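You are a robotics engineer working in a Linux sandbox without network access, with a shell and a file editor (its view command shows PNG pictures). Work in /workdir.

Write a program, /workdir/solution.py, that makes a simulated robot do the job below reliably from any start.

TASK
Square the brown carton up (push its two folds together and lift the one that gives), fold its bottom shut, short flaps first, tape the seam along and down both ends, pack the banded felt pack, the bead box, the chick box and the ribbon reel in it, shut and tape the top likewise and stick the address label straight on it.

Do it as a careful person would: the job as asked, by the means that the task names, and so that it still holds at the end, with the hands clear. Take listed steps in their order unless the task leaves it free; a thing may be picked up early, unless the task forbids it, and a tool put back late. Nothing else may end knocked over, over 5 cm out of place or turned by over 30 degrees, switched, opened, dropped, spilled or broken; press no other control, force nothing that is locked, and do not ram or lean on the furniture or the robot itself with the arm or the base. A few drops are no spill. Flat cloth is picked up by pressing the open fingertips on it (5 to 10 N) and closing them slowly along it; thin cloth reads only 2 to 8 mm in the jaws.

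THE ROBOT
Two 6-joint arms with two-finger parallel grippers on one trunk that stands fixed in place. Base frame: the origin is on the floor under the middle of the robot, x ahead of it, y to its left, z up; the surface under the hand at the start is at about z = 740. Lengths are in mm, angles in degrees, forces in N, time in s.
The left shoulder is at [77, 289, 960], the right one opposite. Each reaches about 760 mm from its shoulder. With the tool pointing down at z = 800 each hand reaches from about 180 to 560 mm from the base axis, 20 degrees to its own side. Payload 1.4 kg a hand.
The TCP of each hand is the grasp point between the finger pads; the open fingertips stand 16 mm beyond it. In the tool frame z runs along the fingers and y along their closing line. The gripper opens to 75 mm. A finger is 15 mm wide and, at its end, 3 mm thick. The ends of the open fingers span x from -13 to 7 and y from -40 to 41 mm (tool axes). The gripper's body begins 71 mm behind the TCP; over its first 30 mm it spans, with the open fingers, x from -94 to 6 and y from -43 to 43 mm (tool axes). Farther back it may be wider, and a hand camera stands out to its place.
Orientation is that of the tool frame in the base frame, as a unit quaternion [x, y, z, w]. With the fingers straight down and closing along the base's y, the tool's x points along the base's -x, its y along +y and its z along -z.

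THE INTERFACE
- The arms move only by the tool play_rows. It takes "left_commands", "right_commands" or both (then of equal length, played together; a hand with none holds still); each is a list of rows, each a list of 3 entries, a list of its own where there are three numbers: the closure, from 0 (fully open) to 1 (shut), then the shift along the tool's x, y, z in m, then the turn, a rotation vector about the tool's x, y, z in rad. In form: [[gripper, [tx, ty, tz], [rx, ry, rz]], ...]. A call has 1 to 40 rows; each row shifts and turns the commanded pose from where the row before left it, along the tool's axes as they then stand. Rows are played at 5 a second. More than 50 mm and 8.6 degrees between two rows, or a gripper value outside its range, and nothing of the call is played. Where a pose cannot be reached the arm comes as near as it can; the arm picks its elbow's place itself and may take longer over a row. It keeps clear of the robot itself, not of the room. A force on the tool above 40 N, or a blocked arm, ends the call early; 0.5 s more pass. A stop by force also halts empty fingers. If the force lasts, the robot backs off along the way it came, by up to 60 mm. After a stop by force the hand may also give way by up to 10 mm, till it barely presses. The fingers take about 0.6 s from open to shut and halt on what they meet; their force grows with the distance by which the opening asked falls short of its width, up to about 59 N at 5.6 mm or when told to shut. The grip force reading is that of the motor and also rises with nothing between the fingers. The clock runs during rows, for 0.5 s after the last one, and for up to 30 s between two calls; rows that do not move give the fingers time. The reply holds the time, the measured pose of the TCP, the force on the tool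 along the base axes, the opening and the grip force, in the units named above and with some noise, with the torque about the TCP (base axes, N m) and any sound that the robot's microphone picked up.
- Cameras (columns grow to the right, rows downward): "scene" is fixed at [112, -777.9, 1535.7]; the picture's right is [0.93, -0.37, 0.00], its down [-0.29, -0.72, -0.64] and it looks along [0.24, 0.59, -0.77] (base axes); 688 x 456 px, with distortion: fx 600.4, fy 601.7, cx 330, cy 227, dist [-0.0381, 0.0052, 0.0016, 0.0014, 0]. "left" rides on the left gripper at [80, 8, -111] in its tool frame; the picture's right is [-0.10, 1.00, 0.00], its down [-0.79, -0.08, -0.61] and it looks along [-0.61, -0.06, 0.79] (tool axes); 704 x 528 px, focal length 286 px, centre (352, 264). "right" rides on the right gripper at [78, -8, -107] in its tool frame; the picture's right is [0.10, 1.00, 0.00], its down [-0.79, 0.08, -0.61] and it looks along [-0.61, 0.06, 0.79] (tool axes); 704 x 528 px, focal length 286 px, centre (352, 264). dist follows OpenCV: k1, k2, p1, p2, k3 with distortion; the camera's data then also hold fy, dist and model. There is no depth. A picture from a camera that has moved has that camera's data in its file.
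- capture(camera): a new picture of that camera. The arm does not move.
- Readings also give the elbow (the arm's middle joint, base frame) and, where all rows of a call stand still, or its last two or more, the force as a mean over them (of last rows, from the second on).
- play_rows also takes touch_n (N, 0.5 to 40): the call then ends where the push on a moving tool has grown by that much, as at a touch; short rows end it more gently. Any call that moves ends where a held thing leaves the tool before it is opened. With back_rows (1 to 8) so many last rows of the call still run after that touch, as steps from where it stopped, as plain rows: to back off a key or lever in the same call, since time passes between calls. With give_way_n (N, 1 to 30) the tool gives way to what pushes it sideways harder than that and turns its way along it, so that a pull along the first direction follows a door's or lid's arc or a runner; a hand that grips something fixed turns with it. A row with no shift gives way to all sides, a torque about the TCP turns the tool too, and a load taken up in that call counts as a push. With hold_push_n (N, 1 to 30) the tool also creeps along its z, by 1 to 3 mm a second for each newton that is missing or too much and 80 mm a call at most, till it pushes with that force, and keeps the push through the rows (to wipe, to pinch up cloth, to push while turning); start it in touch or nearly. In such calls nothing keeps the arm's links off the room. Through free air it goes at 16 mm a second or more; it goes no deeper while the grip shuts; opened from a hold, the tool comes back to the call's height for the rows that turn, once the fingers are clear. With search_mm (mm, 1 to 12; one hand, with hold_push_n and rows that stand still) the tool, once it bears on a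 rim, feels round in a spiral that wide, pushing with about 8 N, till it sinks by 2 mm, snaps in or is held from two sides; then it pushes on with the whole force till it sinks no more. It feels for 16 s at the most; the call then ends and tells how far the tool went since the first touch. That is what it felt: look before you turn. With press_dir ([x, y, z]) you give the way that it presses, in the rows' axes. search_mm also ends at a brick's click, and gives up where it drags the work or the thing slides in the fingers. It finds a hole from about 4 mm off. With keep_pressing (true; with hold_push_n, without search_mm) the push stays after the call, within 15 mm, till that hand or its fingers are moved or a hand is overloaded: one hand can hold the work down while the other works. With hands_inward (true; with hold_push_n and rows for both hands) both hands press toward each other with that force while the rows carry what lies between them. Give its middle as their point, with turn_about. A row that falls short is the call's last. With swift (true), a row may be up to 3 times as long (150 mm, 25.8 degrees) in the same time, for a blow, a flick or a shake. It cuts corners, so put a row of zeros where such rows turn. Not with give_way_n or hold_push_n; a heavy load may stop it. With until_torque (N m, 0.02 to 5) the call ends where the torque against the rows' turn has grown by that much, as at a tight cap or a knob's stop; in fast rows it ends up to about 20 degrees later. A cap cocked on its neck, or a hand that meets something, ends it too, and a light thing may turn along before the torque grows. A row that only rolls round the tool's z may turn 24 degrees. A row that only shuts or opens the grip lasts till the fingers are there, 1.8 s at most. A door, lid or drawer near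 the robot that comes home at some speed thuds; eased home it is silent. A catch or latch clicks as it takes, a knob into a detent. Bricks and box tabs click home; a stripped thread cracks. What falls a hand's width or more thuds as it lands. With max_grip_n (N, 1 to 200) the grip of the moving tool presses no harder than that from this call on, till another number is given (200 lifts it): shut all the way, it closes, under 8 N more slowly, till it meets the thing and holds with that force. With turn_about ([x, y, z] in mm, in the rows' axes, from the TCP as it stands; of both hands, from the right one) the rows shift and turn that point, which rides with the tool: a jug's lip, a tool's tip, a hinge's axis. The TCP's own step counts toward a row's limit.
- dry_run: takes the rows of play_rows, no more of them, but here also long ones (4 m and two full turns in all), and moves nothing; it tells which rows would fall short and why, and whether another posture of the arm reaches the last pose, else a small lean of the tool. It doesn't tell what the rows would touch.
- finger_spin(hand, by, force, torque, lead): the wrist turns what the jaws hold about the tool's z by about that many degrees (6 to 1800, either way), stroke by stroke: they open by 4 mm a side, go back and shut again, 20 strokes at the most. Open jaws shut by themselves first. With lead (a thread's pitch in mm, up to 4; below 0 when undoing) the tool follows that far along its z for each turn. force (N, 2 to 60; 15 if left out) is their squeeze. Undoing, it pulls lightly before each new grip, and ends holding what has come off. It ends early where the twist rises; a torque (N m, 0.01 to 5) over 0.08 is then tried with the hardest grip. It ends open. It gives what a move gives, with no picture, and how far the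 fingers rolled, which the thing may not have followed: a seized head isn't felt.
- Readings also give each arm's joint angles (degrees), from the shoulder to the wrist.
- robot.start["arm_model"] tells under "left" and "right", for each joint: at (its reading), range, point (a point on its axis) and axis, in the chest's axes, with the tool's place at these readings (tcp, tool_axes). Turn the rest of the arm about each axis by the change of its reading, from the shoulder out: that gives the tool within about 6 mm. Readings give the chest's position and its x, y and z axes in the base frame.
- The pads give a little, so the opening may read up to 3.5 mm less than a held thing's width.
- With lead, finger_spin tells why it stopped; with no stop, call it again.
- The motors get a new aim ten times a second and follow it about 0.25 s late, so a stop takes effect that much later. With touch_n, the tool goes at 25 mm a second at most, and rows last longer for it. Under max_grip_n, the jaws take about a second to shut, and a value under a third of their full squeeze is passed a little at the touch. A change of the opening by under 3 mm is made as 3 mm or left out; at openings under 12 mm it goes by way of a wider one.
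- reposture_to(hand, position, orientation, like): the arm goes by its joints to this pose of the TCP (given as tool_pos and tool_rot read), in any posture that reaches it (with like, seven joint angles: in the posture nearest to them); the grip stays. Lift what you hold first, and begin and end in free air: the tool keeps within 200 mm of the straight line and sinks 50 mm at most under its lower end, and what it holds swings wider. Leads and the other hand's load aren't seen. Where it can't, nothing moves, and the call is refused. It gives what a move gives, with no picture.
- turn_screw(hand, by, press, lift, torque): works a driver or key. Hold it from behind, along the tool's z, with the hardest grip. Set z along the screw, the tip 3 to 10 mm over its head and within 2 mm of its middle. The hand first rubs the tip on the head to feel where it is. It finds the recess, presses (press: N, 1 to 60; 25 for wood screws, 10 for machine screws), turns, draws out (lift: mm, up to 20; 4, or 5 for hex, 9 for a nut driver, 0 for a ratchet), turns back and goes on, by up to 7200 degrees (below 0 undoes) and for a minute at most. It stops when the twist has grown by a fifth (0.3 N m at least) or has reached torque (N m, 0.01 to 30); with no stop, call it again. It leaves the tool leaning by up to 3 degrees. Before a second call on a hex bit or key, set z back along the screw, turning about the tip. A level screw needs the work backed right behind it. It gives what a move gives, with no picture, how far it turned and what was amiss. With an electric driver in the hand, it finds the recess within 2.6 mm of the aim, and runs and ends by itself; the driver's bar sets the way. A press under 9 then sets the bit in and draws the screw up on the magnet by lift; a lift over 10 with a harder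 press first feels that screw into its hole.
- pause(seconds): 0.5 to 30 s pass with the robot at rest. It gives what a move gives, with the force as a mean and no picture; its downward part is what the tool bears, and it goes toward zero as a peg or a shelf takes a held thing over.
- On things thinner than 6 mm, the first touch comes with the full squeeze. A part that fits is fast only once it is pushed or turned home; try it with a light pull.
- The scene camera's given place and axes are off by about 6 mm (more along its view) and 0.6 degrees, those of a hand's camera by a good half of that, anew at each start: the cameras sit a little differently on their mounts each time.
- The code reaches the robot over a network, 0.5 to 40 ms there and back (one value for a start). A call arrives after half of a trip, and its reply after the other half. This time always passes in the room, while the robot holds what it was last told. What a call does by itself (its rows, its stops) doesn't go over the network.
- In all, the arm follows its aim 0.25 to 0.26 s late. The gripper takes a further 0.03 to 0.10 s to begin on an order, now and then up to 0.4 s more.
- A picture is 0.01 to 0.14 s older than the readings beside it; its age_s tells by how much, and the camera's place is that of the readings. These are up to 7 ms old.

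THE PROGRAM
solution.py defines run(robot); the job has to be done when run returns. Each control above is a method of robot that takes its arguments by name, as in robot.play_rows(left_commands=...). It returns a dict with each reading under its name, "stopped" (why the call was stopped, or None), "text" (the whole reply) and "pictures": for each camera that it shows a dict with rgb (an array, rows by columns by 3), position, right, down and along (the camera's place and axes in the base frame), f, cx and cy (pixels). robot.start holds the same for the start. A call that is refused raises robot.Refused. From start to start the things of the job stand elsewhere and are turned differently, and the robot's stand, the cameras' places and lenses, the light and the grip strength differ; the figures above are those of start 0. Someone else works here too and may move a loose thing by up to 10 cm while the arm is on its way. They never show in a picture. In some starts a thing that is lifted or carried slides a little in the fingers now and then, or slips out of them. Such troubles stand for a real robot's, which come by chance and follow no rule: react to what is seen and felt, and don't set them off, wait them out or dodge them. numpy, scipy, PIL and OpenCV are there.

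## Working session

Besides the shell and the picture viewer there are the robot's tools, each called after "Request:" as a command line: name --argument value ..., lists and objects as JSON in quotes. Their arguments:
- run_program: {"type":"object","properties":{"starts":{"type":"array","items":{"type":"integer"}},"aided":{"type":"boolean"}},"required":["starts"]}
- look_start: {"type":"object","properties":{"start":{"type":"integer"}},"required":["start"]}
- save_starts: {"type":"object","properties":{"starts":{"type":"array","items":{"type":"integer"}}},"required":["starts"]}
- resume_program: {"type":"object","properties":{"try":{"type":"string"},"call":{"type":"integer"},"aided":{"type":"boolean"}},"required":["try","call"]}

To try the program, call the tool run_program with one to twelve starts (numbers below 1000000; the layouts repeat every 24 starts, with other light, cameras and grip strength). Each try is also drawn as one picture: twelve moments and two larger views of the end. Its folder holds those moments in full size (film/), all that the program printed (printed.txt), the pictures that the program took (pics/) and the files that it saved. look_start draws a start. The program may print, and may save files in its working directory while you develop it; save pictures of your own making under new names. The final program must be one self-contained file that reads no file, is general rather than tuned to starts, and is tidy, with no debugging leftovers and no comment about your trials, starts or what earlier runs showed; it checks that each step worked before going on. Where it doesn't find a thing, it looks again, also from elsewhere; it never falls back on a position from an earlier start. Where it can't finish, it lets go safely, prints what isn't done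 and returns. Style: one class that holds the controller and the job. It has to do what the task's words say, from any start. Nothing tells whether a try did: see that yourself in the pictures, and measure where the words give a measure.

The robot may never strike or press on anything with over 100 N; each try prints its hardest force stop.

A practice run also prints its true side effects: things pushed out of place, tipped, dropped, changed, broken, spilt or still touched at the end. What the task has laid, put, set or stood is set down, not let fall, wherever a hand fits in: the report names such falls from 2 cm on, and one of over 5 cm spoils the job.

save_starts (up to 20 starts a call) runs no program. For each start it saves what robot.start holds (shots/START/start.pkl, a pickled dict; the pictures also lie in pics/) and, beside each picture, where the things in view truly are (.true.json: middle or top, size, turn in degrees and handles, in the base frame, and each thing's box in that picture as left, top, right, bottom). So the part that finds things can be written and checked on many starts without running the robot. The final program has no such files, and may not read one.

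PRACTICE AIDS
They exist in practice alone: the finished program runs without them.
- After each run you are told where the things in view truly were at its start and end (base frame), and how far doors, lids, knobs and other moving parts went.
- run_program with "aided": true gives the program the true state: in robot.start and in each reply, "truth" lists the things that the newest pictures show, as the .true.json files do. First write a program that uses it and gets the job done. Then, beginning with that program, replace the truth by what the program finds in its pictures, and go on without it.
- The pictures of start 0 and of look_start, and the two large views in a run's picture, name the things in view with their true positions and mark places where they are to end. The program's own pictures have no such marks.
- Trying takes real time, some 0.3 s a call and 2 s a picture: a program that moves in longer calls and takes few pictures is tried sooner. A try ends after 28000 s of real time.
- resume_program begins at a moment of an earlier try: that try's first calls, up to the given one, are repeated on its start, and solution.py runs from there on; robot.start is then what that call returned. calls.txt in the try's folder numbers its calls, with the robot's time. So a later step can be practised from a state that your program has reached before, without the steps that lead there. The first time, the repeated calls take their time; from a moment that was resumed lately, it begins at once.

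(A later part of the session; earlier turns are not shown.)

```bash
cd /workdir; cat x3.py; cat tp.py; ls runs | tail -30; cat dev.py | head -120
```

```text
from dev import *
def rep(g,W):
    for h,w in W.items():
        R=g.pose(h,w['q'])[1]; print('  ',h,'cost %.1f'%w['cost'],'margin %.0f'%margin(w['aims']).min(),'z',f2(R[0,:,2]),f2(R[-1,:,2]),'x',f2(R[0,:,0]),f2(R[-1,:,0]),'steps',f0(angle_between(R[1:],R[:-1])))
def errs(g,W,k): return ' '.join(f0(g.pose(h,None,TIP)[0]-g.pose(h,W[h]['q'][k],TIP)[0])+f1(g.push(h,TIP)) for h in W)
def stand(x,y,az,z=864): return A(x,y,z),frame(Z,-heading(az))
def carry(g,start,goal,roll,ends,fine=True):
    t=time.time(); W=g.plan_carry(start,goal,roll,ends); rep(g,W); print('plan %.1f s'%(time.time()-t))
    g.arrive(W,g.surroundings()+[whole_carton(start,ends)]); n=len(W['left']['q'])
    for ks in ([[1,2]]+[[k] for k in range(3,n-2)]+[[n-2,n-1]] if fine else [list(range(1,n))]):
        g.follow(W,ks,mm=10,deg=3.5); c,B=g.true_box(); print(*[f0(B.T@(g.pose(h,None,TIP)[0]-c)) for h in SIDE],errs(g,W,ks[-1]),end=''); g.show()
def why(g,hand,knots,point,opening,beside=None,touching=False,rigid=False):
    "which knots have no pose, and the best margins"
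    able=True
    for i,k in enumerate(knots):
        q=g.solve(hand,k['place'],k['axes'],point).reshape(-1,6); room=np.minimum(margin(q),margin(g.loaded(hand,q,k.get('force',0*Z),point))); room=np.where(np.isfinite(k.get('dislike',0)+room),room,-99)
        ok=room>1.5; gap=np.full(len(q),-99.); ag=gap.copy()
        if ok.any():
            gap[ok]=g.clearance(hand,q[ok],k['blocks'],opening,touching)
            if beside is not None: ag[ok]=g.arms_gap(hand,q[ok],beside['q'][i] if isinstance(beside,dict) else beside,opening)
        fin=(gap>0)&((ag>ARMS_APART) if beside is not None else True); able=able&fin if rigid else fin
        print('   knot',i,'reach',ok.sum(),'free',(gap>0).sum(),'apart',fin.sum(),'rigid',able.sum(),'margin %.0f gap %.0f arms %.0f'%(room.max(),gap.max(),ag[gap>0].max() if (gap>0).any() else -99),f0(q[room.argmax()]))
def explain(g):
    "make plan print why it fails"
    old=g.plan
    def plan(hand,knots,point,opening,beside=None,rigid=False,touching=False):
        w=old(hand,knots,point,opening,beside,rigid,touching)
        if w is None: print(' no way',hand); why(g,hand,knots,point,opening,beside,touching,rigid)
        return w
    g.plan=plan
def fold(g,box,names,steps,others,mock=False,fine=True,watch=30,w=30,along={},back=True):
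    "steps: (deg, r, force, rise)"
    K={h:[hook_knot(box,names[h],d,r,f,g.surroundings()+open_carton(box,others),w,along.get(h,0),up) for d,r,f,up in steps] for h in names}
    t=time.time(); W=g.plan_both('fold',{h:dict(knots=K[h],point=TIP,opening=w,touching=True) for h in SIDE}) if len(names)==2 else {h:g.plan_one(h,'fold',K[h],TIP,w,touching=True) for h in names}
    W={h:W[h] for h in SIDE if h in W}; rep(g,W); print('plan %.1f s'%(time.time()-t))
    g.arrive(W,g.surroundings()+open_carton(box,{**{n:0 for n in FLAPS},**others})); n=len(steps)
    for ks in ([[k] for k in range(1,n)] if fine else [list(range(1,n))]):
        g.follow(W,ks); k=ks[-1]; print(steps[k][0],errs(g,W,k),end=''); c,B=g.show()
        if not mock and (np.linalg.norm(c-box[0])>watch or abs(B[:,0]@box[1][:,1])>.25): return False
    return True
SHORT={'left':'left','right':'right'}; LONG={'left':'far','right':'near'}
def press(g,box,names,steps,others,mock=False,watch=30,w=0):
    "steps: (deg, r, force)"
    K={h:[fold_knot(box,names[h],d,r,f,.25,g.surroundings()+open_carton(box,{**others,**{n:max(d,0) for n in names.values()}})) for d,r,f in steps] for h in names}
    t=time.time(); W=g.plan_both('fold',{h:dict(knots=K[h],point=TIP,opening=w,touching=True) for h in SIDE})
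    W={h:W[h] for h in SIDE if h in W}; rep(g,W); print('plan %.1f s'%(time.time()-t))
    g.arrive(W,g.surroundings()+open_carton(box,{**{n:0 for n in FLAPS},**others})); n=len(steps)
    for k in g.track(W,range(1,n)):
        print(steps[k][0],errs(g,W,k),end=''); c,B=g.show()
        if not mock and (np.linalg.norm(c-box[0])>watch or abs(B[:,0]@box[1][:,1])>.25): return None
    return W
def look(g,hand,target,dist=260,name=None,dirs=None,blocks=None):
    cam=A(80,0,-111); view=apply(ATTITUDES,unit(A(-.12,0,1)))
    w=g.plan_one(hand,'look',[dict(place=target-dist*view,axes=ATTITUDES,blocks=blocks or g.surroundings(),dislike=0 if dirs is None else 30*(1-view@unit(dirs)))],cam,g.opening[hand])
    g.travel({hand:w['q'][0]},blocks=blocks); return g.snap(hand,name)
def cross(b): return upright(b[0],b[1][:,[1,0,2]])
def lie(g,name=None,crosswise=False):
    "truth of a lying carton in lying() axes"
    c,B=g.show(name); z=B[:,2]*np.sign(B[0,2]); y=B[:,0 if crosswise else 1]; y=-y*np.sign(y[2]); return c,np.column_stack([np.cross(y,z),y,z])
def loud(g):
    old=g.arrive
    def arrive(W,*a):
        if all('cost' in w for w in W.values()): rep(g,W)
        old(W,*a)
    g.arrive=arrive
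def inspect(g,name='i'):
    "dev: pictures of both ends and the top of the carton"
    c,B=g.box; x=B[:,0]; I=[]
    for hand,t,d,dist in(('right',c+x*113,-x-.75*Z,210),('left',c-x*113,x-.9*Z,200),('left',c+48*Z,-Z-.1*Y,230)):
        try:
            g.park(OTHER[hand]); I.append(look(g,hand,t,dist,None,d)['rgb'][...,::-1])
        except Trouble as e: print('inspect',e)
    if INRUN and I: cv2.imwrite(name+'.png',np.hstack(I))
def log_roll(g,hook=None):
    old=g.roll
    def roll(lane,along,height,tilt,*a,**k):
        if hook: hook(old,lane,along,height,tilt,a,k)
        m=old(lane,along,height,tilt,*a,**k); c,B=lane['box']; p=g.pose('right',None,g.gun_in_hand[0])[0]
        g.say('%4d %3d %3d'%(along,height,tilt),'at',f1(B.T@(p-c)),'F',f1(lane['force']),'sh',f0(lane['shift']),g.reading['heard']); return m
    g.roll=roll
"tp.py RUN START first last : roller and left tip, call by call"
import sys; sys.path.insert(0,'/workdir')
from x3 import *
r,k,a,b=map(int,sys.argv[1:5])
for c in range(a,b+1):
    try: st=load_state(r,c,k)
    except Exception as e: continue
    g=Dev(None,None,at=1); g.__dict__.update(st)
    if c==a: C,B=g.box; B=B*A(-1,-1,1)
    p,R=g.pose('right',None,g.gun_in_hand[0]); G=B.T@R@g.gun_in_hand[1]
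    l=g.pose('left',None,TIP)[0]; rd=g.reading
    print(c,'%.0f'%rd['t'],'roller',f0(B.T@(p-C)),'tau%.0f'%arctan(G[0,0],-G[2,0]),'lean%.0f'%arctan(G[1,0],-G[2,0]),'F',f0(B.T@g.push('right',g.gun_in_hand[0])),'m%.0f'%margin(g.aim['right']),'L',f0(B.T@(l-C)),f0(B.T@g.push('left',TIP)),'w%.1f'%rd['right_grip_width'],rd.get('heard') or '',(rd.get('stopped') or '')[:40])
103_start16
104_start13
105_start15
105_start17
105_start18
105_start19
105_start20
105_start21
105_start22
105_start23
106_start22
107_start15
107_start16
107_start19
107_start20
107_start21
107_start22
107_start48
107_start49
107_start50
107_start52
107_start53
107_start54
108_start16
109_start16
110_start16
111_start16
112_start16
113_start16
114_start22
"dev layer: truth, logging, resume"
import sys,os,glob,pickle,builtins,time,traceback
exec(compile(''.join(open(f).read() for f in sorted(glob.glob('/workdir/src/*.py'))),'/workdir/core.py','exec'))
open('/workdir/core.py','w').write(''.join(open(f).read() for f in sorted(glob.glob('/workdir/src/*.py'))))
A=vec
INRUN='/runs/' in os.getcwd(); _log=open('log.txt','w') if INRUN else sys.stdout
def print(*a,**k): builtins.print(*a,**k,file=_log,flush=True)
def f0(v): return '['+' '.join('%.0f'%x for x in np.ravel(v))+']'
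def f1(v): return '['+' '.join('%.1f'%x for x in np.ravel(v))+']'
def f2(v): return '['+' '.join('%.2f'%x for x in np.ravel(v))+']'
CAL0={'left':(A(-0.52,0.84,-0.10,0.68,0.69,1.11),A(-2.13,-2.05,5.12),A(-0.30,-0.34,6.84,0.12,-0.18,-0.04)),'right':(A(0.65,0.14,0.44,-0.97,2.31,0.85),A(3.71,2.62,-2.31),A(11.12,1.28,-12.51,-0.02,-0.42,-0.07))}
CAL1={'left':(A(-1.39,0.88,0,-1.26,-0.17,-0.90),A(-13.17,-8.39,0.87),A(-3.61,-3.27,-2.15,-0.24,0.17,0.02)),'right':(A(-0.08,-0.75,0.52,-5.53,0.48,0.76),A(-21.67,1.47,-0.17),A(-4.33,0.26,6.04,-0.08,-0.05,0.06))}
def load_state(run,call,start='*'):
    return pickle.load(open(glob.glob('/workdir/runs/%03d_start%s/state/%d.pk'%(run,start,call))[0],'rb'))
class Any:
    def __init__(s,v): s.v=v
    def __repr__(s): return "any"
    __array_ufunc__=None
    __lt__=__gt__=__le__=__ge__=lambda a,b:True
    __sub__=__add__=lambda a,b:a
class Mock:
    "kinematic stand-in for the robot"
    class Refused(Exception): pass
    def __init__(s,start): s.start=start; s.r=dict(start); s.P=None
    def play_rows(s,**kw):
        r={k:v for k,v in s.r.items() if 'reach' not in k}; r['stopped']=None; r['heard']=None
        for h in SIDE:
            for i,(g,t,w) in enumerate(kw.get(h+'_commands',[])):
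                assert np.linalg.norm(t)<=.05 and np.linalg.norm(w)<=.1501,(t,w)
                p,R=s.P[h]; p=p+R@A(*t)*1000; R=R@Rotation.from_rotvec(w).as_matrix(); q=inverse(h,p,R)
                if (q<LOWEST-A(0,0,17,0,0,0)).any() or (q>HIGHEST).any(): r[h+' hand out of reach']=(i,f0(p),f0(q)); break
                s.P[h]=(p,R); r[h+'_joint angles']=list(np.insert(q,2,0)); r[h+'_grip_width']=75*(1-g); r[h+'_tool_pos']=p; r[h+'_tool_rot']=Rotation.from_matrix(R).as_quat()
        r['t']+=.5+.2*max(len(kw.get(h+'_commands',[])) for h in SIDE); s.r=r; return r
    def pause(s,seconds): return s.r
    def capture(s,camera): return dict(s.r,pictures={camera:pickle.load(open('/workdir/shots/1/start.pkl','rb'))['pictures'][camera]})
class Dev(Packer):
    def __init__(s,robot,cal=None,at=None):
        "at=(run,call): resume"
        if robot is None:
            if isinstance(at,tuple): st=load_state(*at); robot=Mock(st['reading'])
            else:
                import json; r=pickle.load(open('/workdir/shots/%d/start.pkl'%(at if at is not None else 1),'rb')); r['truth']=[t for j in glob.glob('/workdir/shots/%d/pics/*.true.json'%(at if at is not None else 1)) for t in json.load(open(j))['things']]; robot=Mock(r)
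        super().__init__(robot); s.T={}; s.calls=0; s.mem={}; s.verbose=True
        if isinstance(at,tuple):
            try: s.__dict__.update(load_state(*at))
            except IndexError:
                print('no state'); s.calls=at[1]
                for h in SIDE: s.opening[h]=s.reading[h+'_grip_width']
            s.reading=robot.start
            if s.gun_home is None and 'gun' in s.places: s.gun_home=s.places['gun']
            if s.__dict__.get('inland') is not None: s.corner=table_corner(s.inland>0)
            if 'holding' in s.__dict__: s.last_seen=s.box,s.bends; del s.holding
        for h,c in (cal or {}).items(): s.error[h]=s.calibration[h]=np.concatenate(c) if len(c)==3 else c
        if isinstance(robot,Mock): robot.P={h:forward(h,s.aim[h])[:2] for h in SIDE}
        s.heed(); s.dirty=False
    def heed(s):
        t=s.reading.get('truth') or []; s.T.update({x['name']:x for x in t}); s.fresh={x['name'] for x in t}
    def save(s):
        if INRUN and s.dirty:
            os.makedirs('state',exist_ok=True); d={k:v for k,v in s.__dict__.items() if k not in('robot','verbose','watch') and not callable(v)}; d['reading']={k:v for k,v in s.reading.items() if k!='pictures'}
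            if 'after' in d: d['aim']={**d['aim'],**d.pop('after')}
            pickle.dump(d,open('state/%d.pk'%s.calls,'wb')); s.dirty=False
    def call(s,name,**kw):
        r=super().call(name,**kw); s.calls+=1; s.heed(); s.dirty=True
        extra={k:v for k,v in r.items() if not k.startswith(('left_','right_','chest','left joints','right joints','stopped')) and k not in('t','taken','text','truth','pictures','arm_model') and v}
        if extra.get('heard')=='rip': extra.pop('heard')
        if r.get('stopped') or extra: print('  !!',s.calls,(r.get('stopped') or '')[:200],extra)
        if name!='play_rows': s.save()
        return r
    def play(s,*a,**k):
        ok=super().play(*a,**k); s.save(); return ok
    def jaws(s,*a,**k):
        w=super().jaws(*a,**k); s.save(); return Any(w) if isinstance(s.robot,Mock) else w
    watch=False
    def follow(s,W,knots,*a,**k):
        knots=list(knots)
        for ks in([[n] for n in knots] if s.watch==2 else [knots]):
            super().follow(W,ks,*a,**k)
            if s.watch: print('k%d'%ks[-1],*[f0(s.pose(h,None,TIP)[0]-s.pose(h,W[h]['q'][ks[-1]],TIP)[0])+f0(s.push(h,TIP)) for h in SIDE if h in W],end=' '); s.show()
    def say(s,*a): print('%3d %5.1f'%(s.calls,s.reading['t']),*a)
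    def snap(s,cam,name=None):
        pic=s.call('capture',camera=cam)['pictures'][cam]; s.save()
        if name and INRUN: cv2.imwrite(name+'.png',pic['rgb'][...,::-1]); pickle.dump(dict(pic=pic,q={h:s.angles(h) for h in SIDE},truth=s.reading.get('truth')),open(name+'.pkl','wb'))
        return pic
    def flaps(s):
        return ' '.join('%s:%.0f'%(''.join(w[0] for w in n.split()[2:]),t['now']) for n,t in sorted(s.T.items()) if n in s.fresh and 'now' in t and abs(t['now'])>0.6 and 'back wall' not in n and 'left wall' not in n)
    def true_box(s):
        T=s.T; th=[T[k]['now'] for k in('brown carton left wall','brown carton right wall') if k in s.fresh]; th=th[0] if th else 90
        ct,st=cos(th),sin(th); M=[];W=[]
        wall={'front':A(-75*ct,75*st+1.75,0),'back':A(75*ct,-75*st-1.75,0),'left':A(-110-1.75*st,-1.75*ct,0),'right':A(110+1.75*st,1.75*ct,0)}
        for k,p in wall.items():
            nm='brown carton' if k=='front' else 'brown carton %s wall'%k
            if nm in s.fresh: M.append(p); W.append(T[nm]['centre'])
            for end,sg in(('top',1),('bottom',-1)):
                nm='brown carton %s %s flap'%(k,end)
                if nm in s.fresh: M.append(p+Z*sg*(48 if k in('front','back') else 44.9)); W.append(T[nm]['pivot'])
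        if len(M)<3: return np.zeros(3),np.eye(3)
        M,W=np.array(M),np.array(W,float); R=Rotation.align_vectors(W-W.mean(0),M-M.mean(0))[0].as_matrix()
        return W.mean(0)-R@M.mean(0),R
    def true_skew(s):
        c,B=s.true_box(); U=upright(c,B)[1]; th=[s.T[k]['now'] for k in('brown carton left wall','brown carton right wall') if k in s.fresh]; th=th[0] if th else 90
        d=U.T@B@A(-cos(th),sin(th),0); return arctan(d[0]*np.sign(d[1]),abs(d[1]))
    def show(s,name=None,cam='scene'):
        if name is not None: s.snap(cam,name)
        c,B=s.true_box(); s.say('BOX',f0(c),'az%.0f'%(arctan(B[1,0],B[0,0])%180),'' if abs(B[2,2])>.9995 else 'x'+f2(B[:,0])+'z'+f2(B[:,2]),s.flaps()); return c,B
    def true_flat(s):
        t=s.T['brown carton']; return A(*t['centre'][:2],740),turn(Z,t['yaw'])
    def true_gun(s):
        t=s.T['red tape gun']; G=turn(Z,t['yaw']); return A(*t['centre'])+G@A(141.5,-49.5,0),G
    def roll(s,lane,along,height,tilt,*a,**k):
        if isinstance(s.robot,Mock): lane['force']=0*Z; lane['shift']=0*Z
        miss=0*Z
        try: miss=super().roll(lane,along,height,tilt,*a,**k)
        except Trouble as e:
            if not(isinstance(s.robot,Mock) and 'ran off' in str(e)): raise
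        if s.watch:
            c,B=upright(*s.true_box()); B=B*A(-1,-1,1); p,R=s.pose('right',None,s.gun_in_hand[0]); G=R@s.gun_in_hand[1]; Gb=B.T@G
            slip=f0(G.T@(A(*s.T['red tape gun']['centre'])-p)-A(-141.5,49.5,0)) if 'red tape gun' in s.fresh else '?'
            s.say('%4d %3d %3d'%(along,height,tilt),'at',f0(B.T@(p-c)),'tau%.0f'%arctan(Gb[0,0],-Gb[2,0]),'F',f1(lane['force']),'sh',f0(lane['shift']),'slip',slip,'box',f0(B.T@(c-lane['box'][0])),'%.0f'%(arctan(B[1,0],B[0,0])),s.flaps(),'gap%.0f'%s.arms_gap('left',s.angles('left'),s.angles('right')))
        if isinstance(s.robot,Mock): lane['heard'].append('snap' if along>120 and tilt>-41 else 'rip'); miss=0*Z
```

```bash
cd /workdir; sed -n 120,200p dev.py; grep -nE '==|Trouble|!!' runs/107_start52/log.txt | cut -c1-200 | head -70
```

```text
        if isinstance(s.robot,Mock): lane['heard'].append('snap' if along>120 and tilt>-41 else 'rip'); miss=0*Z
        return miss
    def view(s,hand):
        v=super().view(hand); s.save()
        if INRUN: pickle.dump(dict(pic=s.reading['pictures'][hand],hand=hand,q=s.angles(hand),truth=s.reading.get('truth')),open('v%03d.pkl'%s.calls,'wb')) if s.keep else 0
        return v
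    keep=True
    def survey(s,V):
        s.verbose=False; r=super().survey(V); s.verbose=True
        s.say('survey',' '.join('%s %.2f %s;'%(n.split()[0],r[n],f0(p)) for n,p in s.places.items()))
        k=int(os.getcwd().split('start')[1])%24
        if min(r.values())>.5 and not truth_places(k): pickle.dump((s.calibration,dict(s.places),s.inland),open('/workdir/st/lay%d.pk'%k,'wb'))
        return r
    def shows_inside(s,name,view):
        if isinstance(s.robot,Mock): return True
        r=super().shows_inside(name,view); s.say('inside',name,r); s.goods(); return r
    def on_top(s,views):
        if isinstance(s.robot,Mock): m=np.full((2,105,75),.38); m[:,:,26:49]=.6; m[:,24:80,5:43]=.05; return m
        return super().on_top(views)
    def see_label(s):
        r=super().see_label(); s.say('label seen',r if r is None else f1(r)); t=s.T.get('address label')
        if t and not isinstance(s.robot,Mock): c,B=upright(*s.true_box()); s.say('label true',f0(B.T@(A(*t['centre'])-c)),'yaw %.0f'%(t['yaw']-arctan(B[1,0],B[0,0])),t['foot_top_z'],'address label' in s.fresh)
        return r
    def best_fit(s,views,model,shifts,*a):
        r=super().best_fit(views,model,shifts,*a)
        if s.verbose: s.say('   fit',model['colour'],len(views),'x%d'%len(shifts),'%.2f'%r[0],f0(r[1]),'d',f0((r[1]-model['guess'])[:3]))
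        return r
    def check_gun(s):
        if isinstance(s.robot,Mock): return
        try: super().check_gun()
        finally:
            p=s.reading['pictures']['right']; m=View('right',s.angles('right'),p,s.white['right']).mask('gun'); r=s.gun_sight
            P,R=s.pose('right',None,s.gun_in_hand[0]); G=R@s.gun_in_hand[1]; t=s.T['red tape gun']
            s.say('gun iou %.3f area %d %d shift'%((m&r).sum()/(m|r).sum(),r.sum(),m.sum()),f1(np.argwhere(m).mean(0)-np.argwhere(r).mean(0)) if m.any() else '', 'true',f0(G.T@(A(*t['centre'])-P)-A(-141.5,49.5,0)))
    def glance(s,name,hands): return True if isinstance(s.robot,Mock) else super().glance(name,hands)
    def locate(s,name):
        if isinstance(s.robot,Mock): s.overview(s.corners(name).mean(0)); return
        try: return super().locate(name)
        finally:
            if name=='carton' and s.T: s.show(); print('          skew %.0f'%s.true_skew()) if abs(s.true_skew())>3 else 0
    def goods(s):
        c,B=upright(*s.true_box())
        s.say(*['%s %s %.0f%s;'%(n.split()[-2],f0(B.T@(A(*t['centre'])-c)+Z*(c[2]-740)),t['yaw']-arctan(B[1,0],B[0,0]),'' if n in s.fresh else '(old)') for n,t in s.T.items() if n.replace('banded ','') in GOODS])
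    def true_things(s):
        for n,t in s.T.items():
            if 'size' in t and 'centre' in t and 'carton' not in n and 'label' not in n and 'gun' not in n: s.blocks[n.replace('banded ','')]=(A(*t['centre']),turn(Z,t['yaw']),A(*t['size'])/2)
        if 'address label' in s.T:
            t=s.T['address label']; R=turn(Z,t['yaw']); s.blocks['feeder']=(A(*t['centre'][:2],778)+R@A(0,15,0),R,A(60,72,40))
def guarded(f):
    def run(robot):
        try: f(robot)
        except Exception as e: print('FAIL',repr(e),[(f.name,f.lineno) for f in traceback.extract_tb(e.__traceback__)][3:])
    return run

def truth_places(k):
    "places of a layout from the survey fits or the true files"
    import json
    f=glob.glob('/workdir/st/lay%d.pk'%k)
    if f: return pickle.load(open(f[0],'rb'))
    f=glob.glob('/workdir/runs/08[34]_start%d/fit.pk'%k)
    if f: E,R,_,inl=pickle.load(open(f[0],'rb')); return E,R,inl
class Blind(Dev):
    "mock with known places"
    def __init__(s,k): super().__init__(None,None,at=k%24); s.k=k; s.verbose=False
    def survey(s,V):
        E,R,inl=truth_places(s.k); s.corner=table_corner(inl>0); s.calibration=dict(E); s.error=dict(E)
        for n,p in R.items(): s.note(n,p)
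        return {}
def go(g,first=0,last=99):
    for i,f in list(enumerate(g.steps()))[first:last]:
        t=time.process_time(); g.achieve(*f); g.dirty=True; g.save(); g.say('== step',i,f[0],'cpu %.0f'%(time.process_time()-t))
2: 38  56.4 == step 0 find the things cpu 12
5: 49  82.0 == step 1 turn the tape gun to the hand cpu 1
12: 78 158.2 == step 2 square the carton up cpu 7
17: 89 183.0 == step 3 stand it bottom up cpu 1
21:105 209.9 == step 4 fold the bottom's short flaps cpu 4
25:121 257.4 == step 5 crease the bottom's short flaps cpu 3
29:139 297.9 == step 6 fold the bottom's long flaps cpu 3
34:  !! 181  {'heard': 'rip, rip'}
35:  !! 189  {'heard': 'snap'}
36:  !! 197  {'heard': 'snap'}
37:Trouble while trying to tape the bottom: the tape broke on the seam.
44:Trouble while trying to tape the bottom: the tape didn't take on the end wall.
51:  !! 306  {'heard': 'snap'}
52:  !! 311 stopped in row 33 (right hand): the held thing left the tool; the commanded pose is now the measured one {}
53:Trouble while trying to tape the bottom: the gun has slipped out of the fingers.
63:  !! 372  {'heard': 'snap, rip'}
64:  !! 388  {'heard': 'snap'}
65:Trouble while trying to tape the bottom: the tape broke on the seam.
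72:  !! 445  {'heard': 'rip, rip'}
73:  !! 459  {'heard': 'snap'}
76:470 888.1 == step 7 tape the bottom cpu 26
81:477 910.3 == step 8 lay the carton down cpu 4
85:488 938.2 == step 9 stand it top up cpu 2
91:524 991.1 == step 10 pack the felt pack cpu 3
96:544 1017.6 == step 11 pack the bead box cpu 2
102:580 1071.9 == step 12 pack the chick box cpu 3
108:616 1130.2 == step 13 pack the ribbon reel cpu 3
109:616 1130.2 == step 14 choose a place for the packed carton cpu 0
116:643 1174.1 == step 15 fold the top's short flaps cpu 5
120:658 1219.6 == step 16 crease the top's short flaps cpu 3
124:676 1260.7 == step 17 fold the top's long flaps cpu 4
129:  !! 699  {'heard': 'snap, rip, snap, rip'}
130:  !! 700  {'heard': 'snap, rip'}
131:  !! 715  {'heard': 'rip, rip'}
132:  !! 716 stopped in row 8 (right hand): the arm was blocked; the commanded pose is now the measured one {'stops so far': 1}
133:Trouble while trying to tape the top: the tape gun was stopped.
134:  !! 717  {'stops so far': 1}
135:  !! 718  {'stops so far': 1}
136:  !! 719  {'heard': 'snap', 'stops so far': 1}
137:  !! 720  {'stops so far': 1}
138:  !! 721  {'stops so far': 1}
139:  !! 722  {'stops so far': 1}
140:  !! 723  {'stops so far': 1}
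143:  !! 726  {'stops so far': 1}
144:  !! 727  {'stops so far': 1}
146:  !! 729  {'stops so far': 1}
147:  !! 730  {'stops so far': 1}
148:  !! 731  {'stops so far': 1}
149:  !! 732  {'stops so far': 1}
150:  !! 734  {'stops so far': 1}
152:  !! 736  {'stops so far': 1}
154:  !! 738  {'stops so far': 1}
155:  !! 739  {'stops so far': 1}
156:  !! 740  {'stops so far': 1}
157:  !! 741  {'stops so far': 1}
158:  !! 742  {'stops so far': 1}
159:  !! 743  {'stops so far': 1}
160:  !! 744  {'stops so far': 1}
162:  !! 746  {'stops so far': 1}
163:  !! 747  {'stops so far': 1}
164:  !! 748  {'stops so far': 1}
165:  !! 749  {'heard': 'snap, rip', 'stops so far': 1}
166:  !! 750  {'stops so far': 1}
167:  !! 751  {'stops so far': 1}
168:  !! 752  {'stops so far': 1}
169:  !! 753  {'stops so far': 1}
170:  !! 754  {'stops so far': 1}
171:  !! 755  {'stops so far': 1}
172:  !! 756  {'stops so far': 1}
173:  !! 757  {'stops so far': 1}
```

```bash
cd /workdir; python3 tp.py 107 52 226 241; echo; python3 tp.py 107 52 362 378; echo; python3 tp.py 107 52 700 718
```

```text
226 451 roller [-396 254 -38] tau-83 lean-87 F [2 2 4] m19 L [23 1 45] [-6 -1 -15] w21.8  
227 459 roller [-149 1 -8] tau-2 lean1 F [-0 -0 5] m34 L [23 -0 45] [-5 -1 -15] w21.8  
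228 460 roller [-142 2 -10] tau-2 lean1 F [-1 -0 5] m35 L [23 -0 45] [-5 -1 -15] w21.8  
229 461 roller [-134 1 -4] tau-2 lean1 F [-0 -1 5] m35 L [23 -0 45] [-5 -1 -15] w21.8  
230 461 roller [-134 1 -4] tau-2 lean1 F [-0 -1 5] m35 L [23 -0 45] [-5 -1 -15] w21.8  
231 463 roller [-121 0 -3] tau-2 lean0 F [2 -0 5] m33 L [23 -0 44] [-5 -0 -15] w21.8  
232 464 roller [-120 0 -4] tau-3 lean0 F [4 -0 5] m32 L [23 -0 45] [-5 -0 -15] w21.8  
233 465 roller [-119 -1 -4] tau-3 lean0 F [5 0 5] m30 L [23 -0 45] [-5 -0 -15] w21.8  
234 466 roller [-117 -0 -4] tau-3 lean-0 F [7 1 6] m29 L [23 -0 45] [-5 -1 -15] w21.8  
235 467 roller [-116 0 -4] tau-3 lean0 F [7 1 6] m28 L [23 -0 45] [-5 -1 -15] w21.8  
236 468 roller [-119 2 8] tau-3 lean1 F [5 1 7] m31 L [23 -0 45] [-5 -1 -15] w21.8  
237 470 roller [-119 -1 29] tau-3 lean0 F [5 1 7] m31 L [23 -0 44] [-5 -1 -15] w21.8  
238 471 roller [-120 -1 44] tau-3 lean-0 F [4 1 7] m31 L [23 -0 44] [-5 -1 -15] w21.8  
239 473 roller [-116 -2 54] tau-2 lean-0 F [1 1 5] m34 L [23 -0 44] [-5 -1 -15] w21.8  
240 475 roller [-114 -2 54] tau-2 lean-0 F [1 1 5] m34 L [36 0 84] [1 -0 2] w21.8  
241 477 roller [-101 37 78] tau4 lean4 F [-1 1 6] m34 L [36 -0 83] [1 -0 2] w21.8  

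362 688 roller [-106 4 61] tau-2 lean1 F [-1 0 5] m40 L [20 1 45] [-5 -0 -15] w21.8  
363 689 roller [-104 1 61] tau-2 lean0 F [-1 1 5] m41 L [20 1 45] [-5 -0 -15] w21.8  
364 690 roller [-104 0 60] tau-3 lean0 F [-1 1 3] m41 L [20 1 45] [-5 -0 -15] w21.8  
365 691 roller [-104 1 59] tau-3 lean0 F [-0 0 -1] m43 L [20 1 45] [-5 -0 -15] w21.8 rip 
366 693 roller [-101 -0 59] tau-4 lean0 F [0 -0 -3] m44 L [20 1 45] [-5 -0 -15] w21.8  
367 694 roller [-92 -2 58] tau-4 lean0 F [1 1 -4] m45 L [20 1 45] [-5 -0 -15] w21.8  
368 697 roller [-91 -2 59] tau-4 lean0 F [1 1 -4] m45 L [67 1 104] [1 -0 1] w21.8  
369 700 roller [-91 -2 58] tau-4 lean0 F [1 1 -4] m45 L [326 -363 159] [1 1 3] w21.8  
370 702 roller [-54 -1 59] tau-11 lean-0 F [1 1 -4] m53 L [326 -364 159] [1 2 3] w21.8  
371 704 roller [-27 -1 59] tau-21 lean0 F [1 1 -4] m50 L [326 -364 159] [1 2 3] w21.8  
372 706 roller [-1 0 59] tau-32 lean1 F [2 2 -3] m42 L [326 -364 159] [1 2 3] w21.8 snap, rip 
373 708 roller [28 2 60] tau-42 lean1 F [3 2 -3] m37 L [326 -363 159] [1 1 3] w21.8 rip 
374 710 roller [61 2 61] tau-50 lean1 F [3 1 -4] m35 L [326 -363 159] [1 1 3] w21.8 rip 
375 712 roller [84 2 61] tau-53 lean1 F [3 2 -3] m37 L [326 -363 158] [1 1 3] w21.8 rip 
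376 716 roller [84 2 61] tau-52 lean1 F [3 2 -3] m37 L [-25 -38 92] [0 0 -0] w21.8  
377 720 roller [84 1 60] tau-53 lean0 F [4 2 -3] m37 L [-18 -35 41] [0 -0 -13] w21.8  
378 721 roller [91 0 61] tau-53 lean0 F [5 3 -1] m38 L [-17 -35 41] [0 -0 -13] w21.8 rip 

700 1302 roller [-120 2 7] tau-2 lean1 F [5 1 6] m29 L [10 -1 43] [-1 0 -15] w21.8 snap, rip 
701 1304 roller [-121 2 30] tau-2 lean0 F [4 0 6] m30 L [10 -2 43] [-1 0 -15] w21.8 rip 
702 1305 roller [-121 1 44] tau-2 lean0 F [4 -0 6] m30 L [10 -1 43] [-1 0 -15] w21.8  
703 1306 roller [-117 -3 54] tau-2 lean-0 F [1 0 5] m32 L [10 -1 43] [-1 0 -15] w21.8  
704 1308 roller [-115 -1 58] tau-1 lean0 F [-0 0 5] m34 L [10 -1 43] [-1 0 -15] w21.8  
705 1308 roller [-114 2 58] tau-1 lean1 F [-0 1 5] m35 L [10 -1 43] [-1 0 -15] w21.8  
706 1310 roller [-106 -0 62] tau-2 lean0 F [-1 1 6] m36 L [10 -1 43] [-1 0 -15] w21.8  
707 1310 roller [-103 1 62] tau-2 lean0 F [-1 0 5] m36 L [10 -1 43] [-1 0 -15] w21.8  
708 1312 roller [-101 3 59] tau-2 lean1 F [-0 0 2] m37 L [10 -1 43] [-1 0 -15] w21.8  
709 1313 roller [-100 1 58] tau-2 lean0 F [-0 0 -1] m38 L [10 -1 43] [-1 -0 -15] w21.8 rip 
710 1314 roller [-98 0 57] tau-3 lean0 F [0 -0 -4] m40 L [10 -1 43] [-0 -0 -15] w21.8  
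711 1316 roller [-90 -1 57] tau-4 lean0 F [1 0 -5] m41 L [10 -1 43] [-0 -0 -15] w21.8  
712 1319 roller [-90 -1 57] tau-4 lean0 F [1 0 -5] m41 L [55 -1 104] [1 -0 1] w21.8  
713 1322 roller [-90 -2 57] tau-4 lean0 F [1 0 -5] m41 L [359 -373 234] [0 1 1] w21.8  
714 1324 roller [-54 -2 57] tau-11 lean-0 F [1 2 -4] m48 L [360 -372 234] [0 1 1] w21.8 rip 
715 1327 roller [-31 -1 57] tau-22 lean0 F [2 3 -3] m37 L [360 -372 234] [0 1 1] w21.8 rip, rip 
716 1330 roller [-3 -1 60] tau-32 lean0 F [1 1 1] m31 L [359 -372 234] [0 1 1] w21.8 rip stopped in row 8 (right hand): the arm w
717 1330 roller [-3 -1 60] tau-32 lean0 F [1 1 1] m31 L [359 -376 233] [0 0 1] w21.8  
718 1331 roller [9 45 62] tau-31 lean5 F [2 2 5] m32 L [358 -376 233] [0 0 1] w21.8  
```

```bash
cd /workdir; cat > tj.py <<'E'
"tj.py RUN START first last : right joints, aim-angles"
import sys; sys.path.insert(0,'/workdir')
from x3 import *
r,k,a,b=map(int,sys.argv[1:5])
for c in range(a,b+1):
    try: st=load_state(r,c,k)
    except Exception as e: continue
    g=Dev(None,None,at=1); g.__dict__.update(st); rd=g.reading
    print(c,'q',f0(g.angles('right')),'aim-q',f1(g.aim['right']-g.angles('right')),'F',f0(rd['right_force']),'M',f2(rd['right_moment']),rd.get('heard') or '',(rd.get('stopped') or '')[:30])
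E
python3 tj.py 107 52 368 376; echo; python3 tj.py 107 52 712 717; echo; python3 tj.py 107 52 178 190; cat src/10_geometry.py | sed -n 1,203p; cat src/25_gun.py
```

```text
368 q [7 4 102 7 47 -22] aim-q [0.3 1.0 2.4 5.2 0.2 0.4] F [1 -1 6] M [0.01 0.06 0.00]  
369 q [7 4 102 7 47 -22] aim-q [0.3 1.0 2.4 5.2 0.2 0.4] F [1 -1 6] M [-0.08 0.07 -0.01]  
370 q [15 -6 113 4 55 -24] aim-q [0.4 1.1 2.1 6.5 0.1 0.6] F [2 -1 6] M [-0.09 0.01 -0.02]  
371 q [28 -15 123 0 70 -30] aim-q [0.2 0.8 2.7 7.0 -0.7 2.1] F [1 0 5] M [-0.14 -0.27 0.07]  
372 q [43 -20 130 -4 87 -36] aim-q [0.5 0.8 2.7 6.8 -0.8 3.9] F [2 0 6] M [-0.39 -0.42 0.08] snap, rip 
373 q [59 -20 136 -11 105 -43] aim-q [0.7 1.1 2.4 4.9 -1.1 5.7] F [1 -0 6] M [-0.52 -0.60 0.10] rip 
374 q [72 -15 138 -18 120 -48] aim-q [0.5 1.3 1.9 2.2 -1.7 6.2] F [1 -2 5] M [-0.60 -0.76 0.06] rip 
375 q [79 -12 137 -20 126 -49] aim-q [0.5 1.0 1.2 1.1 -2.0 6.3] F [1 0 5] M [-0.56 -0.71 0.03] rip 
376 q [79 -12 137 -20 126 -49] aim-q [0.5 1.1 1.3 0.8 -1.9 6.2] F [0 -0 4] M [-0.62 -0.79 0.01]  

712 q [3 11 111 -8 43 -24] aim-q [0.2 1.2 2.4 5.9 -0.1 -0.1] F [1 -1 7] M [-0.07 0.15 0.05]  
713 q [3 11 111 -8 43 -24] aim-q [0.1 1.2 2.3 5.9 -0.1 -0.1] F [1 -1 7] M [-0.17 0.22 0.03]  
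714 q [10 1 123 -13 50 -26] aim-q [0.4 1.0 2.3 7.7 0.2 0.7] F [1 -0 7] M [-0.18 0.05 -0.02] rip 
715 q [21 -8 135 -19 63 -32] aim-q [0.5 0.8 2.9 9.3 -0.5 3.0] F [0 -1 8] M [-0.36 -0.23 -0.01] rip, rip 
716 q [35 -14 144 -25 80 -38] aim-q [0.0 0.0 0.0 0.0 0.0 0.0] F [0 0 0] M [-0.01 -0.07 0.01] rip stopped in row 8 (right hand):
717 q [35 -14 144 -25 80 -38] aim-q [0.1 -0.0 0.0 -0.1 0.2 0.0] F [-1 0 -0] M [0.03 -0.02 -0.03]  

178 q [3 3 102 9 43 -24] aim-q [0.3 1.2 2.4 6.2 0.2 0.1] F [2 -0 8] M [-0.24 0.21 0.02]  
179 q [11 -7 113 6 51 -26] aim-q [0.1 0.9 2.5 6.7 -0.1 0.7] F [2 -1 7] M [-0.17 0.11 -0.02] rip 
180 q [23 -17 124 2 65 -32] aim-q [0.3 0.7 2.8 7.7 -0.5 2.3] F [2 -1 6] M [-0.23 -0.19 0.05] rip 
181 q [39 -24 132 -2 83 -37] aim-q [0.2 0.6 3.0 7.8 -1.3 4.1] F [2 1 6] M [-0.47 -0.50 0.09] rip, rip 
182 q [56 -25 139 -8 102 -44] aim-q [0.6 0.6 2.7 6.1 -1.4 5.9] F [0 -1 6] M [-0.57 -0.57 0.05]  
183 q [70 -22 142 -15 117 -49] aim-q [0.9 1.2 2.3 2.5 -1.2 6.7] F [1 -0 6] M [-0.60 -0.74 0.07]  
184 q [77 -18 141 -18 124 -49] aim-q [1.0 1.1 1.5 1.1 -1.5 7.0] F [-0 -0 5] M [-0.67 -0.72 -0.02]  
185 q [77 -18 141 -18 124 -49] aim-q [1.0 1.1 1.5 1.1 -1.5 7.0] F [2 0 4] M [-0.56 -0.81 0.11]  
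186 q [78 -18 141 -18 124 -49] aim-q [0.9 1.1 1.5 1.1 -1.6 7.0] F [-0 -0 6] M [-0.69 -0.73 -0.02]  
187 q [80 -17 141 -18 126 -49] aim-q [0.8 0.4 1.4 0.5 -2.1 6.8] F [2 -1 4] M [-0.62 -0.73 0.04]  
188 q [81 -16 140 -19 128 -49] aim-q [0.5 -0.4 0.4 -0.4 -1.3 3.9] F [-0 -1 -0] M [-0.34 -0.33 0.02]  
189 q [83 -15 139 -18 129 -47] aim-q [0.5 -0.9 -0.7 -2.1 1.7 -0.5] F [-0 -0 -3] M [0.06 0.13 0.02] snap 
190 q [85 -13 140 -20 132 -46] aim-q [0.4 -0.8 0.1 -2.1 3.3 -2.7] F [-1 -0 -4] M [0.29 0.36 -0.06]  
"""Square up a flat carton, tape its bottom, pack it, tape its top and label it.

Lengths are in mm, angles in degrees and forces in N, all in the base frame.
"""
import re
from contextlib import suppress
from itertools import chain, islice

import cv2
import numpy as np
from scipy.spatial.transform import Rotation

X, Y, Z = np.eye(3)
TABLE = 740.0
SIDE = {"left": 1, "right": -1}
OTHER = {"left": "right", "right": "left"}

# The arms: link lengths, joint ranges and joint stiffness (N m per rad).
UPPER_ARM, FOREARM, ELBOW_BEND, WRIST = 264.0, 252.2, 13.76, 73.9
WRIST_TO_TCP = np.array([44.0, 0.0, 166.4])
LOWEST = np.array([-148.0, -88.0, 31.0, -88.0, 2.0, -118.0])
HIGHEST = np.array([173.0, 118.0, 175.0, 88.0, 178.0, 118.0])
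STIFFNESS = np.array([80.0, 80.0, 80.0, 10.0, 10.0, 10.0])
FLEX = np.array([(0, 0.75, 0, 0, 0, 0), (0, 0.45, 0.95, 0, 0, 0), (0, 0.14, 0.3, 0.5, 0, 0), (0, 0, 0, 0, -0.45, 0),
                 (0, -0.7, -0.1, 0, 0, 0)])
PARKED = np.array([-20.0, -10.0, 100.0, 60.0, 90.0, 0.0])
STROKE = 75.0
ARMS_APART = 30.0
NO_LOAD = np.zeros((0, 4))
ATTEMPTS = 5

# The hand as balls: a finger in rows of (z, x from, x to, radius), the rest as (x, y, z, radius).
FINGER_ROWS = ((14, -6, 5, 2), (4, -17, 3, 3.5), (-8, -27, 2, 5), (-22, -38, 0, 7), (-37, -56, -3, 10),
               (-56, -81, -6, 13.5))
HAND_BALLS = ([(x, y, -90, 22) for x in (-74, -44, -14) for y in (-25, 25)]
              + [(-44, 0, z, 33) for z in (-120, -145, -166)]
              + [(x, 0, -119, 10) for x in (5, 25, 45, 62)] + [(88, 0, -119, 24)])

# The carton: half the distances between its creases, its card and its flaps.
HALF_LENGTH, HALF_WIDTH, HALF_HEIGHT, SHORT_CREASE = 110.0, 75.0, 48.0, 44.9
CARD, FLAP, FLAP_TORQUE = 3.5, 76.0, 380.0


class Trouble(Exception):
    """A step of the job can't be done."""


class NoWay(Trouble):
    """The arms can't get at something."""


class Stuck(Exception):
    """A step has failed again and again."""


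def vec(*values):
    return np.array(values, float)


def unit(v):
    v = np.asarray(v, float)
    return v / np.linalg.norm(v, axis=-1, keepdims=True)


def sin(deg):
    return np.sin(np.radians(deg))


def cos(deg):
    return np.cos(np.radians(deg))


def arctan(y, x):
    return np.degrees(np.arctan2(y, x))


def times(amount, direction):
    """Amounts of any shape, each along a direction."""
    return np.asarray(amount, float)[..., None] * direction


def apply(matrix, v):
    return (matrix @ np.asarray(v, float)[..., None])[..., 0]


def turn(axis, deg):
    """Rotation matrices about an axis; both arguments broadcast."""
    cross = np.cross(np.eye(3), unit(axis)[..., None, :])
    deg = np.asarray(deg, float)[..., None, None]
    return np.eye(3) + sin(deg) * cross + (1 - cos(deg)) * (cross @ cross)


def frame(z, x):
    """Axes, as columns, with the given z and an x as near as may be to the given one."""
    z, x = np.broadcast_arrays(unit(z), np.asarray(x, float))
    x = unit(x - z * (x * z).sum(-1, keepdims=True))
    return np.stack([x, np.cross(z, x), z], -1)


def heading(deg):
    return times(cos(deg), X) + times(sin(deg), Y)


def angle_between(a, b):
    return np.degrees(np.arccos(np.clip(((a * b).sum((-1, -2)) - 1) / 2, -1, 1)))


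def combinations(*choices):
    """Every combination of the choices."""
    return [a.ravel() for a in np.meshgrid(*[np.asarray(c, float) for c in choices], indexing="ij")]


def first_way(planner, options):
    """What a planner gives for the first option for which it finds a way."""
    for option in options[:-1]:
        with suppress(NoWay):
            return planner(option)
    return planner(options[-1])


def blend(knots, at):
    """Rows on the polygon through the knots, at fractional knot numbers."""
    knots = np.asarray(knots, float)
    low = np.clip(np.floor(at).astype(int), 0, max(len(knots) - 2, 0))
    share = (at - low).reshape(-1, *[1] * (knots.ndim - 1))
    return knots[low] * (1 - share) + knots[np.minimum(low + 1, len(knots) - 1)] * share


def forward(hand, q):
    """The TCP, the tool's axes, the arm's joints and the wrist link's axes, as the motors reckon them."""
    side = SIDE[hand]
    q = np.moveaxis(np.asarray(q, float), -1, 0)
    swing = turn(Z, -side * q[0])
    points = [vec(60, 300 * side, 960) + 20 * swing[..., 0]]
    for length, lean in ((UPPER_ARM, q[1]), (FOREARM, q[1] + q[2] - ELBOW_BEND), (WRIST, q[1] + q[2] + q[3])):
        points.append(points[-1] + length * (times(sin(lean), swing[..., 0]) + times(cos(lean), Z)))
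    link = swing @ turn(Y, q[1] + q[2] + q[3])
    axes = link @ turn(X, side * (90 - q[4])) @ turn(Z, -side * q[5])
    return points[-1] + axes @ WRIST_TO_TCP, axes, points, link


def inverse(hand, position, axes):
    """The joint angles for a pose of the TCP; out of reach, the elbow is straight."""
    side = SIDE[hand]
    wrist = position - axes @ WRIST_TO_TCP - vec(60, 300 * side, 960)
    swing = arctan(wrist[..., 1], wrist[..., 0])
    local = turn(Z, -swing) @ axes
    pitch = (arctan(local[..., 0, 2], local[..., 2, 2]) + 60) % 360 - 60
    yaw = np.degrees(np.arcsin(np.clip(-local[..., 1, 2], -1, 1)))
    rest = turn(X, -yaw) @ turn(Y, -pitch) @ local
    out = np.hypot(wrist[..., 0], wrist[..., 1]) - 20 - WRIST * sin(pitch)
    up = wrist[..., 2] - WRIST * cos(pitch)
    span = np.hypot(out, up)
    bend = np.degrees(np.arccos(np.clip((span ** 2 - UPPER_ARM ** 2 - FOREARM ** 2) / (2 * UPPER_ARM * FOREARM), -1, 1)))
    lean = arctan(out, up) - arctan(FOREARM * sin(bend), UPPER_ARM + FOREARM * cos(bend))
    q = [-side * swing, lean, bend + ELBOW_BEND, pitch - lean - bend - ELBOW_BEND, 90 - side * yaw,
         -side * arctan(rest[..., 1, 0], rest[..., 0, 0])]
    return np.stack(q, -1)


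def offsets(q, error):
    """By how much the links stand off the readings of their joints, through an arm's errors and its weight."""
    q = np.asarray(q, float)
    leans = np.cumsum(q[..., 1:4], -1) - ELBOW_BEND * Y
    return error[:6] + np.concatenate([sin(leans), cos(leans[..., 2:]) * cos(q[..., 4:5]), np.ones_like(q[..., :1])], -1) @ FLEX


def margin(q):
    """How far the joints are from the ends of their ranges."""
    return np.minimum(q - LOWEST, HIGHEST - q).min(-1)


def attitudes(step=13, most=105):
    """Tool axes spread evenly over all that point down or lean by up to the given angle."""
    ways = [times(sin(tilt), heading(np.linspace(0, 360, 1 + int(360 * sin(tilt) / step), endpoint=False))) - cos(tilt) * Z
            for tilt in np.arange(0, most, step)]
    upright = frame(np.vstack(ways), vec(0.01, 0.003, 1))
    return (upright[:, None] @ turn(Z, np.arange(0, 360, 15))).reshape(-1, 3, 3)


def hand_balls(opening):
    """Balls (x, y, z, radius) that fill the hand, in tool axes."""
    fingers = [(x, side * (opening / 2 + r), z, r) for z, first, last, r in FINGER_ROWS for side in (1, -1)
               for x in np.linspace(first, last, 2 + int((last - first) / (1.5 * r + 9)))]
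    return np.array(fingers + HAND_BALLS, float)


def block_gaps(centres, blocks):
    """The distance of each point from the nearest block; a block is (centre, axes, half size)."""
    middle, axes, half = (np.array(part, np.float32) for part in zip(*blocks))
    columns = axes.transpose(1, 2, 0).reshape(3, -1)
    local = centres.astype(np.float32) @ columns - np.einsum("mi,mij->jm", middle, axes).ravel()
    beyond = np.abs(local).reshape(*local.shape[:-1], 3, len(half)) - half.T
    outside = np.sqrt((np.maximum(beyond, 0) ** 2).sum(-2))
    return (outside + np.minimum(beyond.max(-2), 0)).min(-1)


def ball_gaps(balls, others):
    """The least distance between two sets of balls, each (centres, radii)."""
    (a, radii), (b, other_radii) = balls, others
    squares = (a * a).sum(-1)[..., :, None] + (b * b).sum(-1)[..., None, :] - 2 * a @ np.swapaxes(b, -1, -2)
    return (np.sqrt(np.maximum(squares, 0)) - radii[:, None] - other_radii).min((-1, -2))



# The tape gun, in axes that start at its roller: x to its nose, y to the side of its roll, z up as it lies.
ROLLER, GUN_HEIGHT, GUN_WEIGHT = 12.0, 29.0, 3.3
ON_WALL, ON_TOP = OUTSIDE[0] + ROLLER, HALF_HEIGHT + CARD / 2 + ROLLER
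ROLL, GUN_MASS, GUN_GIVE = vec(-102, 58, 0), vec(-120, 60, -10), vec(1.1, 0, 0.3)
GUN_BALLS = np.array([(0, 0, z, ROLLER) for z in (-14, 0, 14)]
                     + [(ROLL[0] + 39 * cos(a), ROLL[1] + 39 * sin(a), z, 14) for a in range(0, 360, 30) for z in (-12, 12)]
                     + [(x, 32, 0, 16) for x in (-175, -210, -245, -280)]
                     + [(x, y, -26, 3) for x, y in ((-25, 0), (-55, 3), (-90, 5), (-125, 12), (-160, 15), (-25, 25), (-160, 70))])
TAPING_GRIP = vec(-178, 32, -7), frame(vec(sin(15), 0, -cos(15)), X)


def gun_blocks(gun):
    origin, axes = gun
    return {**{f"gun roll {number}": block for number, block in enumerate(disc(origin + axes @ ROLL, 53, GUN_HEIGHT))},
            "gun nose": (origin + axes @ vec(-72, 22, 0), axes, vec(86, 36, GUN_HEIGHT)),
            "gun handle": (origin + axes @ vec(-228, 32, 0), axes, vec(68, 10, 16))}


def lying_gun(place):
    return vec(*place[:2], TABLE + GUN_HEIGHT), turn(Z, place[2])


def rolling(tilt):
    """The axes of the gun as it rolls along x; at no tilt its nose points down."""
    nose, side = vec(sin(tilt), 0, -cos(tilt)), vec(-cos(tilt), 0, -sin(tilt))
    return np.column_stack([nose, side, np.cross(nose, side)])


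def hold_knot(box, height, force, blocks):
    """A knot at which the open fingertips press both long flaps down."""
    centre, axes = box
    tilt, side, swivel = combinations(range(-50, 51, 10), (1, -1), (-20, 0, 20))
    tool = turn(Z, swivel) @ frame(times(sin(tilt), axes[:, 0]) - times(cos(tilt), Z), times(side, axes[:, 0]))
    return dict(place=centre + times(HALF_HEIGHT + CARD / 2 + height + 7.5 * np.abs(tool[:, 2, 0]), Z), axes=tool,
                force=-force * Z, blocks=blocks, dislike=(tilt / 40) ** 2 + (swivel / 20) ** 2)
```

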